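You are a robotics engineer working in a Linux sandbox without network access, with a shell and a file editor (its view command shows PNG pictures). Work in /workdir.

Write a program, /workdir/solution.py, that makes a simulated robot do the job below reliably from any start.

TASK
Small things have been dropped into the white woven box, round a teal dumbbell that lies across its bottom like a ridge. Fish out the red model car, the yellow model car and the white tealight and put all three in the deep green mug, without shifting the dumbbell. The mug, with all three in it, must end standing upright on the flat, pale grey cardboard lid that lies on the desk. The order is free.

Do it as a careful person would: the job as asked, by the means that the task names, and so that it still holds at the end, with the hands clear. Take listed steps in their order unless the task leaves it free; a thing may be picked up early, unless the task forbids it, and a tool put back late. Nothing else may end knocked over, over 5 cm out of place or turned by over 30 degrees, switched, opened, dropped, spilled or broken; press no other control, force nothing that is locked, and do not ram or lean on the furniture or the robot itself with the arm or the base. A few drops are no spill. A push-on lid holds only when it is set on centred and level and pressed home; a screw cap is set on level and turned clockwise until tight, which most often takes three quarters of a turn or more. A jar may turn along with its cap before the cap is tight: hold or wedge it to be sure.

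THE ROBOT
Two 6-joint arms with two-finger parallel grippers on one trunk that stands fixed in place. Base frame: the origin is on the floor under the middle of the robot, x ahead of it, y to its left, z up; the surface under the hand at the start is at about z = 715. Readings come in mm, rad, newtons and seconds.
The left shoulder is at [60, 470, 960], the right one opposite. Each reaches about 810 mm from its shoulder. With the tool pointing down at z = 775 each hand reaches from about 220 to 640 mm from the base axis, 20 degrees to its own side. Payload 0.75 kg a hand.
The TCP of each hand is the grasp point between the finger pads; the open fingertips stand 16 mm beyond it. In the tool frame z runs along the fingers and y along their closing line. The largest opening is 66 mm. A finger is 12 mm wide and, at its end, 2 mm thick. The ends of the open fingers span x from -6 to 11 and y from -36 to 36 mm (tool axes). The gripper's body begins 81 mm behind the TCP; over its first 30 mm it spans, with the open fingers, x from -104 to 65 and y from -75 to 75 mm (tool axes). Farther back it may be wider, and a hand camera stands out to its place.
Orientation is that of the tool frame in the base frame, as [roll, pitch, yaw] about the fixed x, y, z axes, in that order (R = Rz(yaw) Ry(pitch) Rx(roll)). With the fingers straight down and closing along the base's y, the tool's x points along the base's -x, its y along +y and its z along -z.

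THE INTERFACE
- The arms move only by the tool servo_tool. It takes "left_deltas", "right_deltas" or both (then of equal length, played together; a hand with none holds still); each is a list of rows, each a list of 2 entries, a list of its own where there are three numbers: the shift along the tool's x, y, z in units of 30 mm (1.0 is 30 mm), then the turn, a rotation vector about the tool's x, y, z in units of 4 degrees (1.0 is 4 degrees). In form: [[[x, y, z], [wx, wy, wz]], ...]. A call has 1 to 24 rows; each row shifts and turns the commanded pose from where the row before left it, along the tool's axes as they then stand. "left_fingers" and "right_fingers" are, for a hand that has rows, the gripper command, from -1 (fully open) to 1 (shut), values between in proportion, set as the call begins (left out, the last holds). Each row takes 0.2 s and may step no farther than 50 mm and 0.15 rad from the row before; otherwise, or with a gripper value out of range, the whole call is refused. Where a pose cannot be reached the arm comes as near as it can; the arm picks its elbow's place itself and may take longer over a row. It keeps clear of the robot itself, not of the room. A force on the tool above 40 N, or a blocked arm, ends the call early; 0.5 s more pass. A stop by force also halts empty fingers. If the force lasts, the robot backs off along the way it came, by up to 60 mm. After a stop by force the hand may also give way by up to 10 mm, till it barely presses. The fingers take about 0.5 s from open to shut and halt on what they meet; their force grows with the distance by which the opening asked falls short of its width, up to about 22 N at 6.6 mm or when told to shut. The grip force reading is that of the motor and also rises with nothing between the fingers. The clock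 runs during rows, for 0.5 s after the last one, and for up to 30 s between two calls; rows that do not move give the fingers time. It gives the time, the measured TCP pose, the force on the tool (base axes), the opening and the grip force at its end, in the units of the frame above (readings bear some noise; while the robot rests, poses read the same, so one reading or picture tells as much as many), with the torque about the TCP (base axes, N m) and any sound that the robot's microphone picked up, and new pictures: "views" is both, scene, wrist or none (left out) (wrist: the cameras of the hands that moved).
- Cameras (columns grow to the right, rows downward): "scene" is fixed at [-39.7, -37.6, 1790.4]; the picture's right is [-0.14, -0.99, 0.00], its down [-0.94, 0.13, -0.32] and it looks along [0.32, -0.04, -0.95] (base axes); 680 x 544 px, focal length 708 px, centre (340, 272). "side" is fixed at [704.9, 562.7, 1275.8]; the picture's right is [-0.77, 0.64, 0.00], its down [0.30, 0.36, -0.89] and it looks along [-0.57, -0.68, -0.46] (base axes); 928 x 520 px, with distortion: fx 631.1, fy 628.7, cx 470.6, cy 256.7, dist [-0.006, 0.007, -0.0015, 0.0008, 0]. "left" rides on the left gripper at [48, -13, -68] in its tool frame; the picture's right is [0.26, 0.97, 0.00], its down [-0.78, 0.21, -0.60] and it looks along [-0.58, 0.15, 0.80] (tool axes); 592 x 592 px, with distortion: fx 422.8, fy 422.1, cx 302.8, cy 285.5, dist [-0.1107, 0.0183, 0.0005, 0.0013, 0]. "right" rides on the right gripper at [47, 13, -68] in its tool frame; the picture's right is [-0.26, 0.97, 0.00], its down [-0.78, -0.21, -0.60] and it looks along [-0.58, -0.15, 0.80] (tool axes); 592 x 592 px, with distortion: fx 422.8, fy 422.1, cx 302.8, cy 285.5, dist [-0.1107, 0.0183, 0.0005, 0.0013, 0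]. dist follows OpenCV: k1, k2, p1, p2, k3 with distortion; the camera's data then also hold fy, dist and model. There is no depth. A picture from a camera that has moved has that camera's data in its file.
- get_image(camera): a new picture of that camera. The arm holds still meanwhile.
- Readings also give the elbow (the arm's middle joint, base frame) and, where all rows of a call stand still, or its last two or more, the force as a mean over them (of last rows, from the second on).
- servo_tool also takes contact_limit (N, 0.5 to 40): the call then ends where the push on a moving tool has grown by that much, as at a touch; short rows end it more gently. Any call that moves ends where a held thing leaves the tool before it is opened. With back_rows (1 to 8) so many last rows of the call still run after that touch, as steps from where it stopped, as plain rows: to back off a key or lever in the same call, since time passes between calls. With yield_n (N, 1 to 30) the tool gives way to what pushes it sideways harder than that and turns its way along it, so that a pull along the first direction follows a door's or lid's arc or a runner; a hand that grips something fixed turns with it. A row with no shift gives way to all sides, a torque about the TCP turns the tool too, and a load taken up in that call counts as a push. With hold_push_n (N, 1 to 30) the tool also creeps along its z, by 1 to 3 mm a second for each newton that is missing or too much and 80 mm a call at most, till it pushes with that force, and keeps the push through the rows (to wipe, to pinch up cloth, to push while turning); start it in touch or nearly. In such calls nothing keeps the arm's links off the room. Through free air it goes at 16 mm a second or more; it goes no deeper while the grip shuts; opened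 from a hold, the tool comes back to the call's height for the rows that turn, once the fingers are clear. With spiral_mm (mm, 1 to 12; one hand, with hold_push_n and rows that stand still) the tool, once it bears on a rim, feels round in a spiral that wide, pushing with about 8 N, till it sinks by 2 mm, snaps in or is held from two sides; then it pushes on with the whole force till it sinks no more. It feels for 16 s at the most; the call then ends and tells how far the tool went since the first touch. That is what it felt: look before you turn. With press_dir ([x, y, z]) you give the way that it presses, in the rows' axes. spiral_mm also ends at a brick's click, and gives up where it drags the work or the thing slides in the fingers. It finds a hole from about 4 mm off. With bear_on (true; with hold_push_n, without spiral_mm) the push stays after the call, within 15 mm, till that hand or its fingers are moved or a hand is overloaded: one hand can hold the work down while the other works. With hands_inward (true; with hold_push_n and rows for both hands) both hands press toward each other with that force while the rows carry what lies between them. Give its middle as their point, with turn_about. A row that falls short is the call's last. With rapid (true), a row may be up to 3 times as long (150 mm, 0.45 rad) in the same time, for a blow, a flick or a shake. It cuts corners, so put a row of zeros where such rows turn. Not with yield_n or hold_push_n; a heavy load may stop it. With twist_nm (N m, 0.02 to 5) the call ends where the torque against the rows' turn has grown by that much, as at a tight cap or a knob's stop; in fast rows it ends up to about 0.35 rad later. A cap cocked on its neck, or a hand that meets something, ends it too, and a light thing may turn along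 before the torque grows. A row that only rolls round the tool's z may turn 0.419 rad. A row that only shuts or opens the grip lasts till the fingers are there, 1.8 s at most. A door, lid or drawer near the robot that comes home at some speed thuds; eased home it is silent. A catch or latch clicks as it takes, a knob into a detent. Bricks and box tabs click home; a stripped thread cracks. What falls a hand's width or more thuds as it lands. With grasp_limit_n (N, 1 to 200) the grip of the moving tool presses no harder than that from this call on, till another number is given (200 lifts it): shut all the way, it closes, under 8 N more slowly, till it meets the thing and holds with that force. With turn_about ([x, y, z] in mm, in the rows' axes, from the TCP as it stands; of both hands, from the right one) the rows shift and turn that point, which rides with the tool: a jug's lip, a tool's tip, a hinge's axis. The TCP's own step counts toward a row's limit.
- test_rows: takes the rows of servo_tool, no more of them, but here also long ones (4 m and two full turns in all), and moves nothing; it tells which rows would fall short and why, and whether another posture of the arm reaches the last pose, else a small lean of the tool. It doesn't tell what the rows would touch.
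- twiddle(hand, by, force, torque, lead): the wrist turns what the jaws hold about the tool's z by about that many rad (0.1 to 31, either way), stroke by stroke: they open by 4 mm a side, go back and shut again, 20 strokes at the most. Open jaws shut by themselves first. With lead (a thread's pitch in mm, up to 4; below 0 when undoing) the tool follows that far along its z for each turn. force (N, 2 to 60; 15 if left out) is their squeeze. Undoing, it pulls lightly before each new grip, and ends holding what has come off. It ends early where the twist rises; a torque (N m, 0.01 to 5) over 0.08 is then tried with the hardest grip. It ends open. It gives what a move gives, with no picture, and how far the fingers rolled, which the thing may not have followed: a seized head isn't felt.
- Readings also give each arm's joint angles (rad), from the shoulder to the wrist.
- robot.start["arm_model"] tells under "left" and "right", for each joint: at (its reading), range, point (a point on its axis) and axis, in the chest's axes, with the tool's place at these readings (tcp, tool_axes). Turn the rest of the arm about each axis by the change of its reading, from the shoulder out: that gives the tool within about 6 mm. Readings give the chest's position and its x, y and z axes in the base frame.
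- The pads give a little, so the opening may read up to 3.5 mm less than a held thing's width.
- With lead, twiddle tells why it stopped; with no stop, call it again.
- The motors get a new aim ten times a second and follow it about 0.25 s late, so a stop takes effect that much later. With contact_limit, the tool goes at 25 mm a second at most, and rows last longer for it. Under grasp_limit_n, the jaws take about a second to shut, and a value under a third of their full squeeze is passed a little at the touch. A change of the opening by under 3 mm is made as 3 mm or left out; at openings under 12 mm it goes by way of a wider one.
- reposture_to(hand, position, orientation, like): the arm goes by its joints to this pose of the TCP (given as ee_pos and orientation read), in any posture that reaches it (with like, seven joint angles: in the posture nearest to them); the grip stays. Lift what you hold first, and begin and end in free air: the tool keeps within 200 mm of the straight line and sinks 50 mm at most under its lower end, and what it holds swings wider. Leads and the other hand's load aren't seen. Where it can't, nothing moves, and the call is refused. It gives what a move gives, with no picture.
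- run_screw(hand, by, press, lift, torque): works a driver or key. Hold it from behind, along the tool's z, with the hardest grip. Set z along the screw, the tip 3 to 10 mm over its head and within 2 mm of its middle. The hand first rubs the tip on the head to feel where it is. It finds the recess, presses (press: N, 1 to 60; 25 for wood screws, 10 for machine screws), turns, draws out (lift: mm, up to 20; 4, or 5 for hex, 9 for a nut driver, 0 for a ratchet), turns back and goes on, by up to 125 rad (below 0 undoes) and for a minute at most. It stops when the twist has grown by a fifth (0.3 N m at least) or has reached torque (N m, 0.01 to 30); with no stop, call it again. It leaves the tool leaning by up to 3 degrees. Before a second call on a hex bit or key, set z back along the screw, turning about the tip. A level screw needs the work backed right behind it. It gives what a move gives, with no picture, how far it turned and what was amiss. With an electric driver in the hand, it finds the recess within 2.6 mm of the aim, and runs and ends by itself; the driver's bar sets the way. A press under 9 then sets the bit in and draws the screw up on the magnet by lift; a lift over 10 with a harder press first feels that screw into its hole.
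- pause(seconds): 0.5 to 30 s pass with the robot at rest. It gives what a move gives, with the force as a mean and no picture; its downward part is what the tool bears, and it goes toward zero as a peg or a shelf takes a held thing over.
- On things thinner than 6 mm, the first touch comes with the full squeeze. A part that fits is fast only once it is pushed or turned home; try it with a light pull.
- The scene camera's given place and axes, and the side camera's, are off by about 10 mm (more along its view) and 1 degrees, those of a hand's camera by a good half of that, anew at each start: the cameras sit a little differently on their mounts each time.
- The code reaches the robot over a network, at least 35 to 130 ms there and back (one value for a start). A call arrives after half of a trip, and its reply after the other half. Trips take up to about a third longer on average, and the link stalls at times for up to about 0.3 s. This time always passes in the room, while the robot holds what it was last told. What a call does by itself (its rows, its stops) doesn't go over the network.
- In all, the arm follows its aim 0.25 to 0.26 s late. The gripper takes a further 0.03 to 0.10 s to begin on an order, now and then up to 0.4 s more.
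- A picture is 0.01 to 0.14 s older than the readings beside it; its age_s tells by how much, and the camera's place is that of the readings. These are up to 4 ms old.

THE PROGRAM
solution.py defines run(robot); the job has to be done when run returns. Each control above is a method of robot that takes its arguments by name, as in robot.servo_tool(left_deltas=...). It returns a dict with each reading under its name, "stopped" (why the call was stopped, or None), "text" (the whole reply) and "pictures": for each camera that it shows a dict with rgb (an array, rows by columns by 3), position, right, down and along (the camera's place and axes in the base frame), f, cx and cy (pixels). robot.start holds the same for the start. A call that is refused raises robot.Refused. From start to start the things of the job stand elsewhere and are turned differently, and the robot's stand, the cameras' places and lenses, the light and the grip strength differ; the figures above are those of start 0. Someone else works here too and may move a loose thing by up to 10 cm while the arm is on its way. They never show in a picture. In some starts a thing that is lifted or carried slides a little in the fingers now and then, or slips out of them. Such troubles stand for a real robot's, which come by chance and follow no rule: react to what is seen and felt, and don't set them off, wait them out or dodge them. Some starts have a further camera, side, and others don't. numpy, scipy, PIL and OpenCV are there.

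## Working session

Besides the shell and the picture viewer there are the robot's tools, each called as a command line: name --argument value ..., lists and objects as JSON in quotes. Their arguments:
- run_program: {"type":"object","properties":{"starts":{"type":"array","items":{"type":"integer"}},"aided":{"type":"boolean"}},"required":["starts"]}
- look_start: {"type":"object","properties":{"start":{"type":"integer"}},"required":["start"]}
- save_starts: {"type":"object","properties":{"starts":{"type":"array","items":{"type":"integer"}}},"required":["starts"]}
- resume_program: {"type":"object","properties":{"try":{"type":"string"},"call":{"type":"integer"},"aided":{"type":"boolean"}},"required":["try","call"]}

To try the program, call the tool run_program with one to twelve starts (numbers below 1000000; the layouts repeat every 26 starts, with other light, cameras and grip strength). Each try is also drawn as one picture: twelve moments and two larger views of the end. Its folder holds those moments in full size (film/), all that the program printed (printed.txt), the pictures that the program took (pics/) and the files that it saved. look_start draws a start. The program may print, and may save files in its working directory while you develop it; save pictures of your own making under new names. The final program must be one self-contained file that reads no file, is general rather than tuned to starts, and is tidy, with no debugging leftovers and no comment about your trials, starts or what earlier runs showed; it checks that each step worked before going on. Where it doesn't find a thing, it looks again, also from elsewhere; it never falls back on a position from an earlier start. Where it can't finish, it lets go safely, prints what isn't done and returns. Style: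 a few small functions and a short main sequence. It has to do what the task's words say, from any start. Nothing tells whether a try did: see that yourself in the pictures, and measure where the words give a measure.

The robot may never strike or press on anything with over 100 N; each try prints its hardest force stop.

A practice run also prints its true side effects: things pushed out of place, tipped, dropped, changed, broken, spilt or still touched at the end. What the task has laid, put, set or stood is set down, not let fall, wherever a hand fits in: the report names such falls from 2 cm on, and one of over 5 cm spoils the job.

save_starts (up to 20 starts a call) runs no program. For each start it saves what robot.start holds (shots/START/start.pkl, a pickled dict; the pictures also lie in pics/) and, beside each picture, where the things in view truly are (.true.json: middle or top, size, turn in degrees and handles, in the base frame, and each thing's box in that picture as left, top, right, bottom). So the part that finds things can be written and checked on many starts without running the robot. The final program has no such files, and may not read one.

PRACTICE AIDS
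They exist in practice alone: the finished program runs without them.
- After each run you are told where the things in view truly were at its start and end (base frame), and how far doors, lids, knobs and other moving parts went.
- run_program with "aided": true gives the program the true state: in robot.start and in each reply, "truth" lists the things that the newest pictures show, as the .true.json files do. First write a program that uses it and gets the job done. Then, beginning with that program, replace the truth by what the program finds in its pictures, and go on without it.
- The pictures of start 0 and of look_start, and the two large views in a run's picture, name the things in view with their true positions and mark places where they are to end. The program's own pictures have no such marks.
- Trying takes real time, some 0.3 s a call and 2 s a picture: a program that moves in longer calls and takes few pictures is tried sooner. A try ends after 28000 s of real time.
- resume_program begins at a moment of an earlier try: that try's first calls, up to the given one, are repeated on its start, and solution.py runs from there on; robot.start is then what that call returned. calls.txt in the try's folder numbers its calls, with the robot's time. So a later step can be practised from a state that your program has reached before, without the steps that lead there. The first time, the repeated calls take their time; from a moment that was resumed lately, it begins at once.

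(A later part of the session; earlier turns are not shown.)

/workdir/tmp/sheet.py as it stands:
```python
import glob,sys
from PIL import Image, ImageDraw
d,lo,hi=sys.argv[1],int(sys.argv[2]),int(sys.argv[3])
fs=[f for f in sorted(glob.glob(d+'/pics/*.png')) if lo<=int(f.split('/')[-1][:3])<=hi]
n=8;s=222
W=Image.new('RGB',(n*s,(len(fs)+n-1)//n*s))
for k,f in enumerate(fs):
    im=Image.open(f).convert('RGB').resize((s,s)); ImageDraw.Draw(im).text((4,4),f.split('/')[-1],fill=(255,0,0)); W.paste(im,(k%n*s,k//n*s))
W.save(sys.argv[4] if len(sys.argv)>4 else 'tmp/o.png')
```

```bash
cd /workdir && sed -n 1060,1437p solution.py
```

```text
                + crowding(gap(room, np.concatenate([fingers, hull + rim], 1), inside).min(1) + 3, 6)
                + (np.maximum(low + 25, 0) / 12) ** 2 + (np.maximum(-25 - low, 0) / 3) ** 2
                + strain(arm, P, lifted(P)) + (norm(x[:, 1:3]) / 46) ** 8 + detour(arm, P) / 200)

    def choosy(x):
        return cost(x) + (misfit(poses(x) @ held, room, inside) if inside and name in CARS else 0)

    x = optimise(choosy, (-180, -52, -52, -10, -10, -12), (180, 52, 52, 10, 10, 45), 5000)[0][None]
    return poses(x)[0], cost(x)[0]


def plan_pinch(arm, room, goal, tried):
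    """The pose that takes the mug's wall from above, away from its handle, its contents and the places tried before,
    and at its side: should it slip, it swings across its way then and not into the lid's edge.
    Sought are the place round the rim, the way the hand faces, its lean along the wall, and its offset outward."""
    def poses(x):
        wall = shift(vec(36.5 + x[:, 3], 0, 2 - 12 * np.cos(np.radians(x[:, 2]))))
        hand = downward(np.where(x[:, 1] > 0, 90, -90)) @ turn("y", x[:, 2]) @ shift(vec(-FINGERTIP[0]))
        return room["mug"] @ turn("z", x[:, 0]) @ wall @ hand

    def cost(x):
        P = poses(x)
        there = shift(goal - at(room["mug"])) @ P
        fingers, body = hand_points(arm, P, 28)
        again = sum(np.exp(-(norm(at(P) - at(room["mug"] @ T)) / 25) ** 2) for T in tried)
        behind = unit(at(room["mug"]) - at(P)) @ unit(goal - at(room["mug"]))
        return (crowding(gap(room, fingers, ["mug"]).min(1), 6) + crowding(gap(room, fingers, LOOSE).min(1) + 3, 7)
                + crowding(wall_gap(room, np.concatenate([fingers, body], 1), False).min(1), 20)
                + ((abs(x[:, 0]) - 110) / 50) ** 4 + (x[:, 2] / 15) ** 2 + 8 * again + 4 * (behind + 0.15) ** 2
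                + strain(arm, P, lifted(P), there, lifted(there)) + abs(arm.joints(P)[:, 5]) / 200)

    return poses(optimise(cost, (-180, -1, -25, 0), (180, 1, 25, 5), 1000)[0][None])[0]


# ---------------------------------------------------------------- the steps of the job

DESK_SPOTS = grid((310, 530), (-450, -250, -50, 150, 350, 550), (DESK + 15,))
# turn of the hand, its lean outward and sideways, and the camera's distance
CALIBRATION_VIEWS = [(0, 10, 0, 400), (50, 0, 10, 300), (110, 5, 15, 330), (140, -10, 15, 270), (80, -20, -5, 380),
                     (20, -15, 20, 290), (-30, 5, -20, 330), (-60, 5, -5, 260), (-100, -15, -15, 380),
                     (-140, -15, -5, 290), (-80, -12, 10, 340)]


def nearer(arms, point):
    return arms[0] if point[1] > -170 else arms[1]


def look_at(arm, room, target, radius, count=2):
    views = []
    for _ in range(count):
        arm.travel(plan_look(arm, room, target, radius, views))
        views.append(arm.look())
    return views


def look_round(arm, target):
    """Views of the target with the joints in many different postures."""
    outward, mirror = turn("z", bearing(target - arm.shoulder)), np.sign(arm.shoulder[1])
    for yaw, out, side, distance in CALIBRATION_VIEWS:
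        pose = aimed(arm, target, outward @ downward(yaw * mirror, out, side * mirror), distance)
        poses = shift(-np.arange(0, 300, 15)[:, None] * outward[:3, 0]) @ pose
        if (arm.spare(poses) > 0).any() and arm.travel(poses[np.argmax(arm.spare(poses) > 0)]):
            yield arm.look()


def glimpse_dumbbell(robot, arms, room):
    for arm in arms:
        arm.grip(66)
        arm.park()
    scene = View(robot.get_image(camera="scene")["pictures"]["scene"])
    spots = sorted(DESK_SPOTS, key=lambda spot: abs(spot[1]))
    for views in itertools.chain([[scene]], (look_at(nearer(arms, spot), room, spot, 180, 1) for spot in spots)):
        for spot in colour_spots(views, "dumbbell", DESK + 50, (45, 140)):
            return spot
    raise Failed("the dumbbell was not found")


def survey(robot, arms, room):
    """Calibrates both arms on the box and its surroundings, and finds the things of the job."""
    spot, views = glimpse_dumbbell(robot, arms, room), []
    for attempt in range(2):
        views += look_round(arms[1], spot + (70, -150, 40 * attempt))
        views += look_round(arms[0], spot + (0, 0, 40 * attempt - 25))
        points, sound = calibrate(arms, views)
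        if sound:
            break
    else:
        raise Failed("the hand cameras could not be calibrated")
    own = [view for view in views if view.arm is arms[0]]
    spot = min(colour_spots(own, "dumbbell", DESK + 45, (80, 130)) or [spot], key=lambda other: norm(other - spot))
    starts = shift(vec(*spot[:2], DESK + 41)) @ turn("z", np.arange(0, 180, 15))
    room["dumbbell"], _ = fit_solid(silhouettes(own, room, "dumbbell", spot), "dumbbell", starts, (40, 40, 5, 1, 1, 30))
    room["box"] = find_box(room["dumbbell"], points)
    found = {name: FINDERS[name](own, room, name, at(room["box"]), 175) for name in LOOSE}
    found["mug"] = find_mug(views[::2], room, "mug", vec(400, -100), 330)
    room.update({name: pose for name, pose in found.items() if pose is not None})
    if "mug" not in room:
        locate(arms, room, "mug")


def search(arms, room, name, spots):
    """Looks for a thing round one spot after the other, and closer where it shows. True once it is found."""
    for spot in spots:
        arm = arms[1] if name not in LOOSE and spot[1] < 50 else nearer(arms, spot)
        count = 4 if name in LOOSE else 2
        views = look_at(arm, room, spot, 50 if in_box(room, spot) else 120, count)
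        pose = FINDERS[name](views, room, name, spot, 170)
        if pose is not None and norm((at(pose) - spot)[:2]) > 60:
            views = look_at(arm, room, at(pose), 120 if name == "lid" else 35, count)
            pose = FINDERS[name](views, room, name, at(pose), 30)
        if pose is not None:
            room[name] = pose
            return views


def locate(arms, room, name, spot=None):
    """Looks for a thing at the spot or where it was last, then in the box, then all over the desk.
    Returns the views that show it. The job can't go on without the mug or the lid."""
    last = room.pop(name, None)
    first = [spot] if spot is not None else [at(last)] if last is not None else []
    inside = place(room["box"], np.concatenate([grid((0,), (-80, 80), (20,)), grid((-60, 60), (-90, 90), (20,))]))
    outside = sorted(DESK_SPOTS, key=lambda other: norm(other - (first + [vec(350, -350)])[0]))
    views = search(arms, room, name, [*first, *inside, *outside] if name in LOOSE else first + outside)
    if not views and name not in LOOSE:
        raise Failed(f"the {name} was not found")
    return views


def relocate(arms, room, name, spot=None):
    """Finds a thing anew, and with it its neighbours, which may have been pushed."""
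    views = locate(arms, room, name, spot)
    for other in [other for other in LOOSE if views and other != name and other in room]:
        if norm(at(room[other]) - at(room[name])) < 130 and not in_mug(room, at(room[other])):
            pose = FINDERS[other](views, room, other, at(room[other]), 100)
            room[other] = room[other] if pose is None else pose


def approach(arm, room, name, pose, opening):
    """Brings the fingers straight down to the pose, which a close look at the thing first sets right.
    Returns the pose as set right, or None if the thing has gone or the way is blocked."""
    arm.travel(lifted(pose))
    arm.grip(opening)
    if arm.reach(lifted(pose), within=4) and arm.reach(lookout(arm, pose, at(room[name])), 25, within=2):
        found = recheck(arm.look(), room, name)
        if found is not None and norm(at(found) - at(room[name])) < 10:
            pose, room[name] = shift((at(found) - at(room[name])) * (1, 1, 0)) @ pose, found
        elif opening > 0:                       # shut fingers may just be hiding it
            return None
        if arm.reach(shift(27 * UP) @ pose, 14) and arm.reach(shift(6 * UP) @ pose, 10):
            return pose if arm.move(shift(-2 * UP) @ pose, 4) else None


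def easiest(planner, arms, room, name):
    """The best plan of either arm, as (cost, arm, plan); the left arm is preferred."""
    plans = [planner(arm, room, name) for arm in arms]
    k = int(plans[1][-1] + 6 < plans[0][-1])
    return plans[k][-1], arms[k], plans[k][:-1]


def draw(arm, room, name, pose, way):
    """Draws a thing along with the shut fingertips."""
    pose = approach(arm, room, name, pose, 0)
    if pose is not None:
        arm.drag(pose, way)
        room[name] = shift(way) @ room[name]
    arm.withdraw()


def rake(arms, room, name):
    """Draws a thing that the fingers can't get round into the open, and finds it anew."""
    cost, arm, plan = easiest(plan_rake, arms, room, name)
    if cost < 4 * AWKWARD:
        draw(arm, room, name, *plan)
    relocate(arms, room, name)


def pick(arm, room, name, grasp, opening):
    """Takes the thing and lifts it clear. Returns its pose in the tool's axes, or None."""
    grasp = approach(arm, room, name, grasp, opening)
    if grasp is not None:
        arm.grip(0)
        held = squared(inv(arm.pose) @ room[name])
        if arm.holds and arm.reach(shift(30 * UP) @ grasp, 10, within=4) and arm.holds and arm.rise() and arm.holds:
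            return held


def drop_in(arm, room, name, held):
    """Lowers the held thing into the mug and lets go. False if it is lost, or the mug is gone or out of reach."""
    opening, held = max(arm.opening + 8, 37), in_hand(arm.look(), room, name, held)
    for _ in range(4):
        release, cost = plan_release(arm, room, name, held, opening)
        before = release @ shift(vec(z=-65))
        if not (cost < AWKWARD and arm.holds and arm.travel(lifted(before)) and arm.reach(before, 25, within=3)):
            break
        planned, (held, mug) = held, look_past(arm, room, name, held)
        if mug is None:
            break
        off = (at(mug) - at(room["mug"])) * (1, 1, 0)
        if norm(off) > 8 or norm(at(held) - at(planned)) > 6:
            shift_mug(room, off)
            continue
        release = shift(0.7 * off) @ release
        if arm.reach(shift(40 * UP) @ release, 15) and arm.reach(shift(18 * UP) @ release, 10) and arm.holds:
            arm.reach(release, 6, within=3)
            mug = look_past(arm, room, name, held)[1]
            if mug is not None and norm((at(mug) - at(arm.pose @ held))[:2]) < 20:
                arm.grip(opening)
                return True
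    return False


def look_past(arm, room, name, held):
    """The held thing's pose in the tool's axes, and the mug's pose as seen past it."""
    view = arm.look()
    held = in_hand(view, room, name, held)
    view.clear &= ~view.covered_by(place(held, HULLS[name]))
    return held, recheck(view, room, "mug")


def shift_mug(room, way):
    """Notes that the mug has shifted with all that lies in it."""
    for name in [name for name in room if in_mug(room, at(room[name])) and name != "lid"]:
        room[name] = shift(way) @ room[name]


def locate_mug(arms, room):
    last = room["mug"]
    locate(arms, room, "mug")
    found, room["mug"] = room["mug"], last
    shift_mug(room, at(found) - at(last))
    room["mug"] = found


def lies_in_mug(arm, room, name):
    pose = find_in_mug(look_at(arm, room, at(room["mug"]) - 55 * UP, 15, 4), room, name)
    if pose is not None:
        room[name] = pose
    return pose is not None


def well_inside(room, name):
    return name in room and in_mug(room, at(room[name])) and room[name][2, 3] < room["mug"][2, 3] - 12


def stowed(arms, arm, room, name, spot, dropped=False):
    """Finds a thing anew, in the mug if the spot is near that. True if it is well inside."""
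    if not (norm((spot - at(room["mug"]))[:2]) < 110 and lies_in_mug(arm, room, name)):
        if not dropped:
            relocate(arms, room, name, spot)
        elif not search(arms, room, name, [spot]):
            return True                         # it was let go in the mug and lies nowhere round it
    return well_inside(room, name)


def fetch(arms, arm, room, name, grasp, opening):
    """One try at getting a thing into the mug. True if it is well inside."""
    held = pick(arm, room, name, grasp, opening)
    del room[name]
    dropped = held is not None and drop_in(arm, room, name, held)
    kept = held is not None and arm.holds
    below = vec(*at(grasp if kept else arm.pose)[:2], DESK + 20)
    arm.withdraw()
    if kept:
        bring_mug_near(arms, room)
    return stowed(arms, arm, room, name, below, dropped)


def bring_mug_near(arms, room):
    """Finds the mug anew, and stands it beside the box if the left hand can't reach over it."""
    goal, tried = at(room["box"]) + (-40, -235, 95), []
    for _ in range(3):
        locate_mug(arms, room)
        if norm((at(room["mug"]) - arms[0].shoulder)[:2]) < 700 or norm(at(room["mug"]) - goal) < 25:
            return
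        carry_mug(arms[1], room, goal, tried)


def stow(arms, room, name):
    """Gets a thing into the mug. If it is hard to get, it is raked first; if it comes to lie high on the others,
    it is dropped in anew while the fingers can get at it. False if it isn't found or all tries fail."""
    if name not in room:
        locate(arms, room, name)
    tried = []
    for _ in range(7):
        if name not in room:
            break
        cost, arm, (grasp, opening) = easiest(partial(plan_grasp, tried=tried), arms, room, name)
        if cost < AWKWARD and len(tried) < 3:
            tried.append(grasp)
            if fetch(arms, arm, room, name, grasp, opening):
                return True
        elif in_mug(room, at(room[name])):
            return True
        else:
            rake(arms, room, name)
            tried.clear()
    return False


def fill_mug(arms, room, todo):
    """Takes the things in their order; one that fails has a second turn after the others."""
    for name in todo * 2:
        if name in todo and stow(arms, room, name):
            todo.remove(name)


def carry_mug(arm, room, goal, tried):
    """Takes the mug by its wall and carries it low, in short legs, till the middle of its rim is over the goal or
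    it has slid far down in the fingers; each further try puts up with a little more. Then stands it there."""
    pinch = plan_pinch(arm, room, goal, tried[-2:])
    tried.append(inv(room["mug"]) @ pinch)
    pinch = approach(arm, room, "mug", pinch, 28)
    if pinch is not None:
        arm.grip(0)
        pinch, start, height, slid = arm.pose, at(room["mug"]), rim_height(arm.look()), 0
        for rim in np.linspace(start, goal, int(norm(goal - start) / 40) + 2):
            hand = shift(vec(*rim[:2], desk(room) + 130 + slid) - start) @ pinch
            if not (arm.holds and slid < 13 + len(tried) and arm.reach(hand, 12, within=3)):
                break
            slid = max(height - rim_height(arm.look()), 0)
        shift_mug(room, (at(arm.pose) - at(pinch)) * (1, 1, 0))
        if arm.holds:
            rim = vec(*at(room["mug"])[:2], desk(room) + 95 + 13 * on_lid(room))
            arm.settle(shift(rim + slid * UP - start) @ pinch)
        arm.grip(28)
    arm.withdraw()


def on_lid(room):
    return "lid" in room and "mug" in room and (abs(local(room["lid"], at(room["mug"]))[:2]) < (42, 57)).all()


def stand_on_lid(arms, room):
    """Stands the mug on the lid; if that has pushed the lid away, draws it back to its place."""
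    tried, home = [], None
    for _ in range(14):
        locate(arms, room, "lid")
        locate_mug(arms, room)
        middle = at(room["lid"])
        home = middle if home is None else home
        way = (home - middle) * (1, 1, 0)
        if not on_lid(room):
            carry_mug(arms[1], room, middle + 95 * UP, tried)
        elif 30 < norm(way) < 160:
            draw(arms[1], room, "lid", *plan_drag(arms[1], room, "lid", middle + 60 * unit(way), way, 7)[:2])
        else:
            return
    raise Failed("the mug could not be stood on the lid, with the lid in its place")


def strays(arms, room, done):
    """The things that lay high in the mug before it was carried, and still aren't well inside."""
    high = [name for name in done if name in room and not well_inside(room, name)]
    return [name for name in high if not stowed(arms, arms[1], room, name, at(room["mug"]) * (1, 1, 0) + DESK * UP)]


def run(robot):
    arms = [Arm(robot, "left"), Arm(robot, "right")]
    arms[0].other, arms[1].other = arms[::-1]
    room, todo = {}, list(LOOSE)
    try:
        survey(robot, arms, room)
        for _ in range(2):
            fill_mug(arms, room, todo)
            stand_on_lid(arms, room)
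            todo += strays(arms, room, [name for name in LOOSE if name not in todo])
            if not todo:
                break
    except (Failed, robot.Refused) as failure:
        print(f"Stopped: {failure}.")
        for arm in arms:
            arm.withdraw()
    for name in todo:
        print(f"Not done: the {name} isn't well inside the mug.")
    if not on_lid(room):
        print("Not done: the mug isn't on the lid.")
    for arm in arms:
        arm.park()
```

```bash
cd /workdir && for s in 40052 40053 40054 40058 40060 40061 40063; do echo $s $(ls runs/055_start$s/pics/*.png | wc -l) $(ls runs/055_start$s/pics/*.png | tail -1); done; ls runs/055_start40061/pics/*.png | head -30 | xargs -n1 basename | tr '\n' ' '; python tmp/sheet.py runs/055_start40061 24 999 tmp/o61.png; python tmp/sheet.py runs/055_start40063 24 999 tmp/o63.png
```

```text
40052 86 runs/055_start40052/pics/306_right.png
40053 86 runs/055_start40053/pics/313_right.png
40054 80 runs/055_start40054/pics/306_right.png
40058 78 runs/055_start40058/pics/284_right.png
40060 82 runs/055_start40060/pics/305_right.png
40061 95 runs/055_start40061/pics/373_right.png
40063 101 runs/055_start40063/pics/370_right.png
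000_left.png 000_right.png 000_scene.png 000_side.png 007_scene.png 009_right.png 012_right.png 014_right.png 017_right.png 019_right.png 022_right.png 024_right.png 027_right.png 029_right.png 031_right.png 034_right.png 038_left.png 041_left.png 043_left.png 046_left.png 048_left.png 051_left.png 053_left.png 056_left.png 058_left.png 061_left.png 063_left.png 072_left.png 090_left.png 092_left.png 
```

View /workdir/tmp/o61.png

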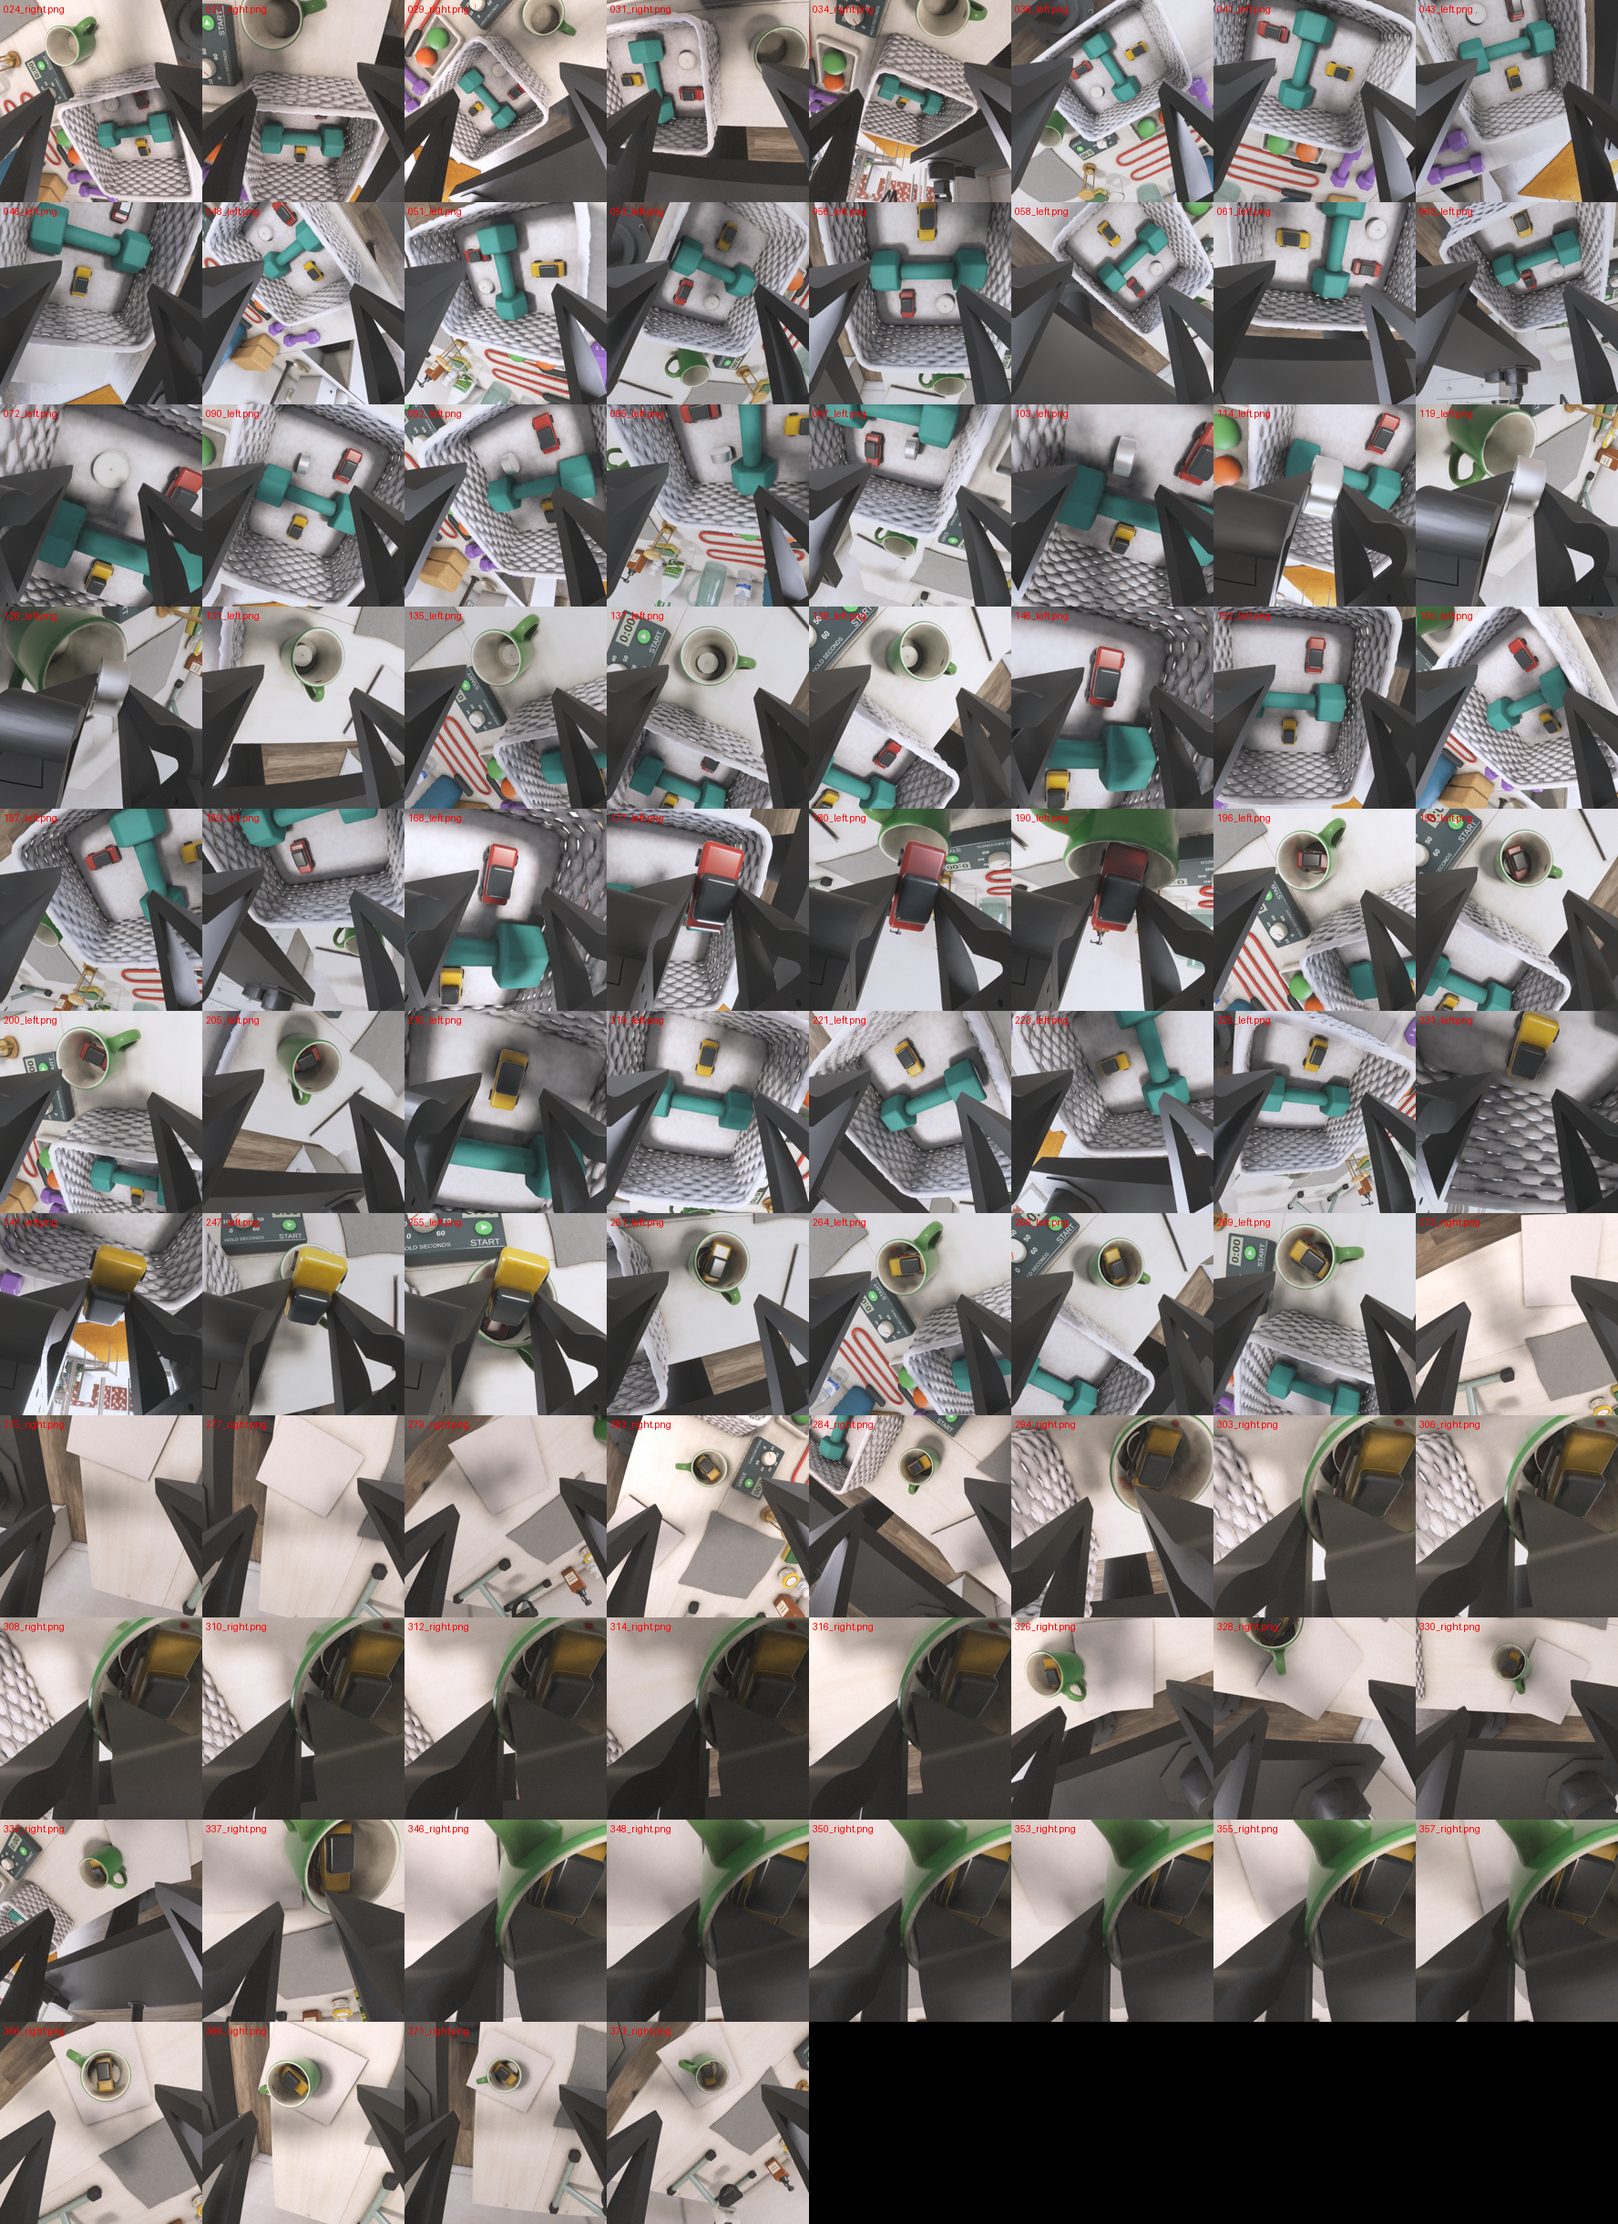

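View /workdir/tmp/o63.png

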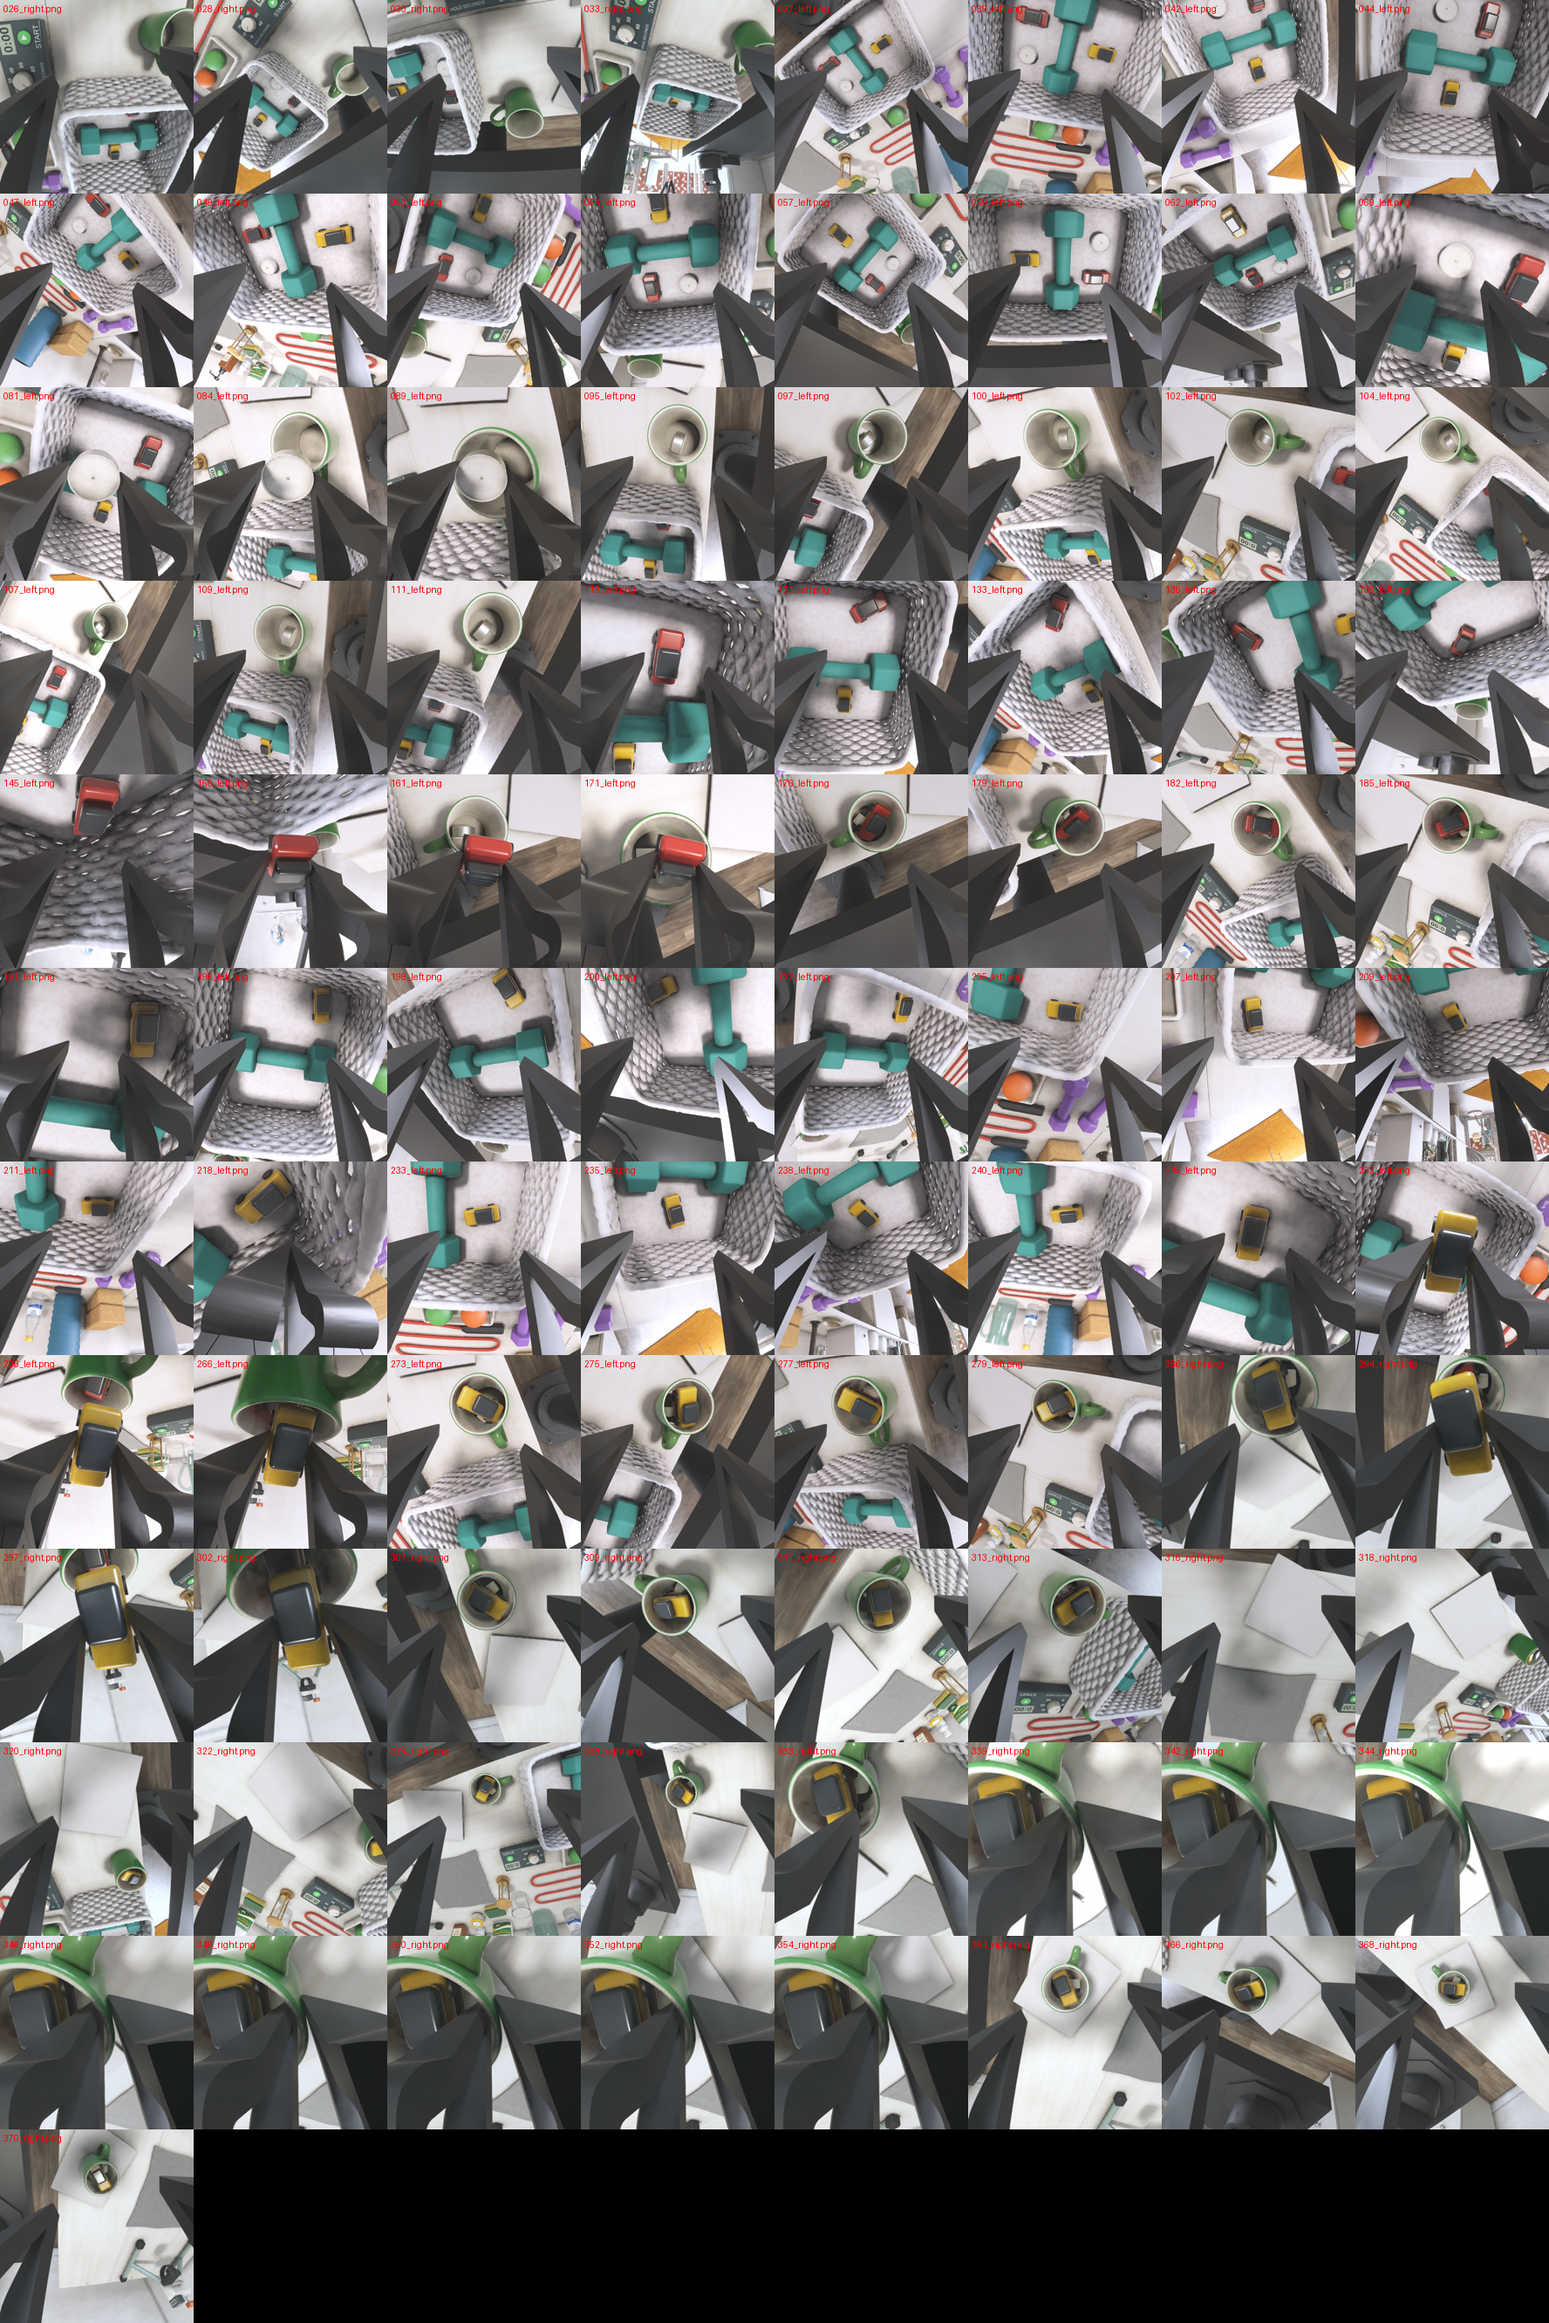

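```bash
cd /workdir && cat > tmp/sheet2.py <<'E'
import glob,sys
from PIL import Image, ImageDraw
out=sys.argv[1]; n=12; s=150; blocks=[]
for st in sys.argv[2:]:
    fs=[f for f in sorted(glob.glob(f'runs/055_start{st}/pics/*.png')) if int(f.split('/')[-1][:3])>=64]
    W=Image.new('RGB',(n*s,(len(fs)+n-1)//n*s+18)); ImageDraw.Draw(W).text((4,3),st,fill=(255,255,0))
    for k,f in enumerate(fs):
        im=Image.open(f).convert('RGB').resize((s,s)); ImageDraw.Draw(im).text((4,4),f.split('/')[-1][:3],fill=(255,0,0)); W.paste(im,(k%n*s,18+k//n*s))
    blocks.append(W)
A=Image.new('RGB',(n*s,sum(b.height for b in blocks))); y=0
for b in blocks: A.paste(b,(0,y)); y+=b.height
A.save(out)
E
python tmp/sheet2.py tmp/oa.png 40052 40053; python tmp/sheet2.py tmp/ob.png 40054 40060; python tmp/sheet2.py tmp/oc.png 40055 40056 40057;  python tmp/sheet2.py tmp/od.png 40058 40059 40062
```

```text
(no output)
```

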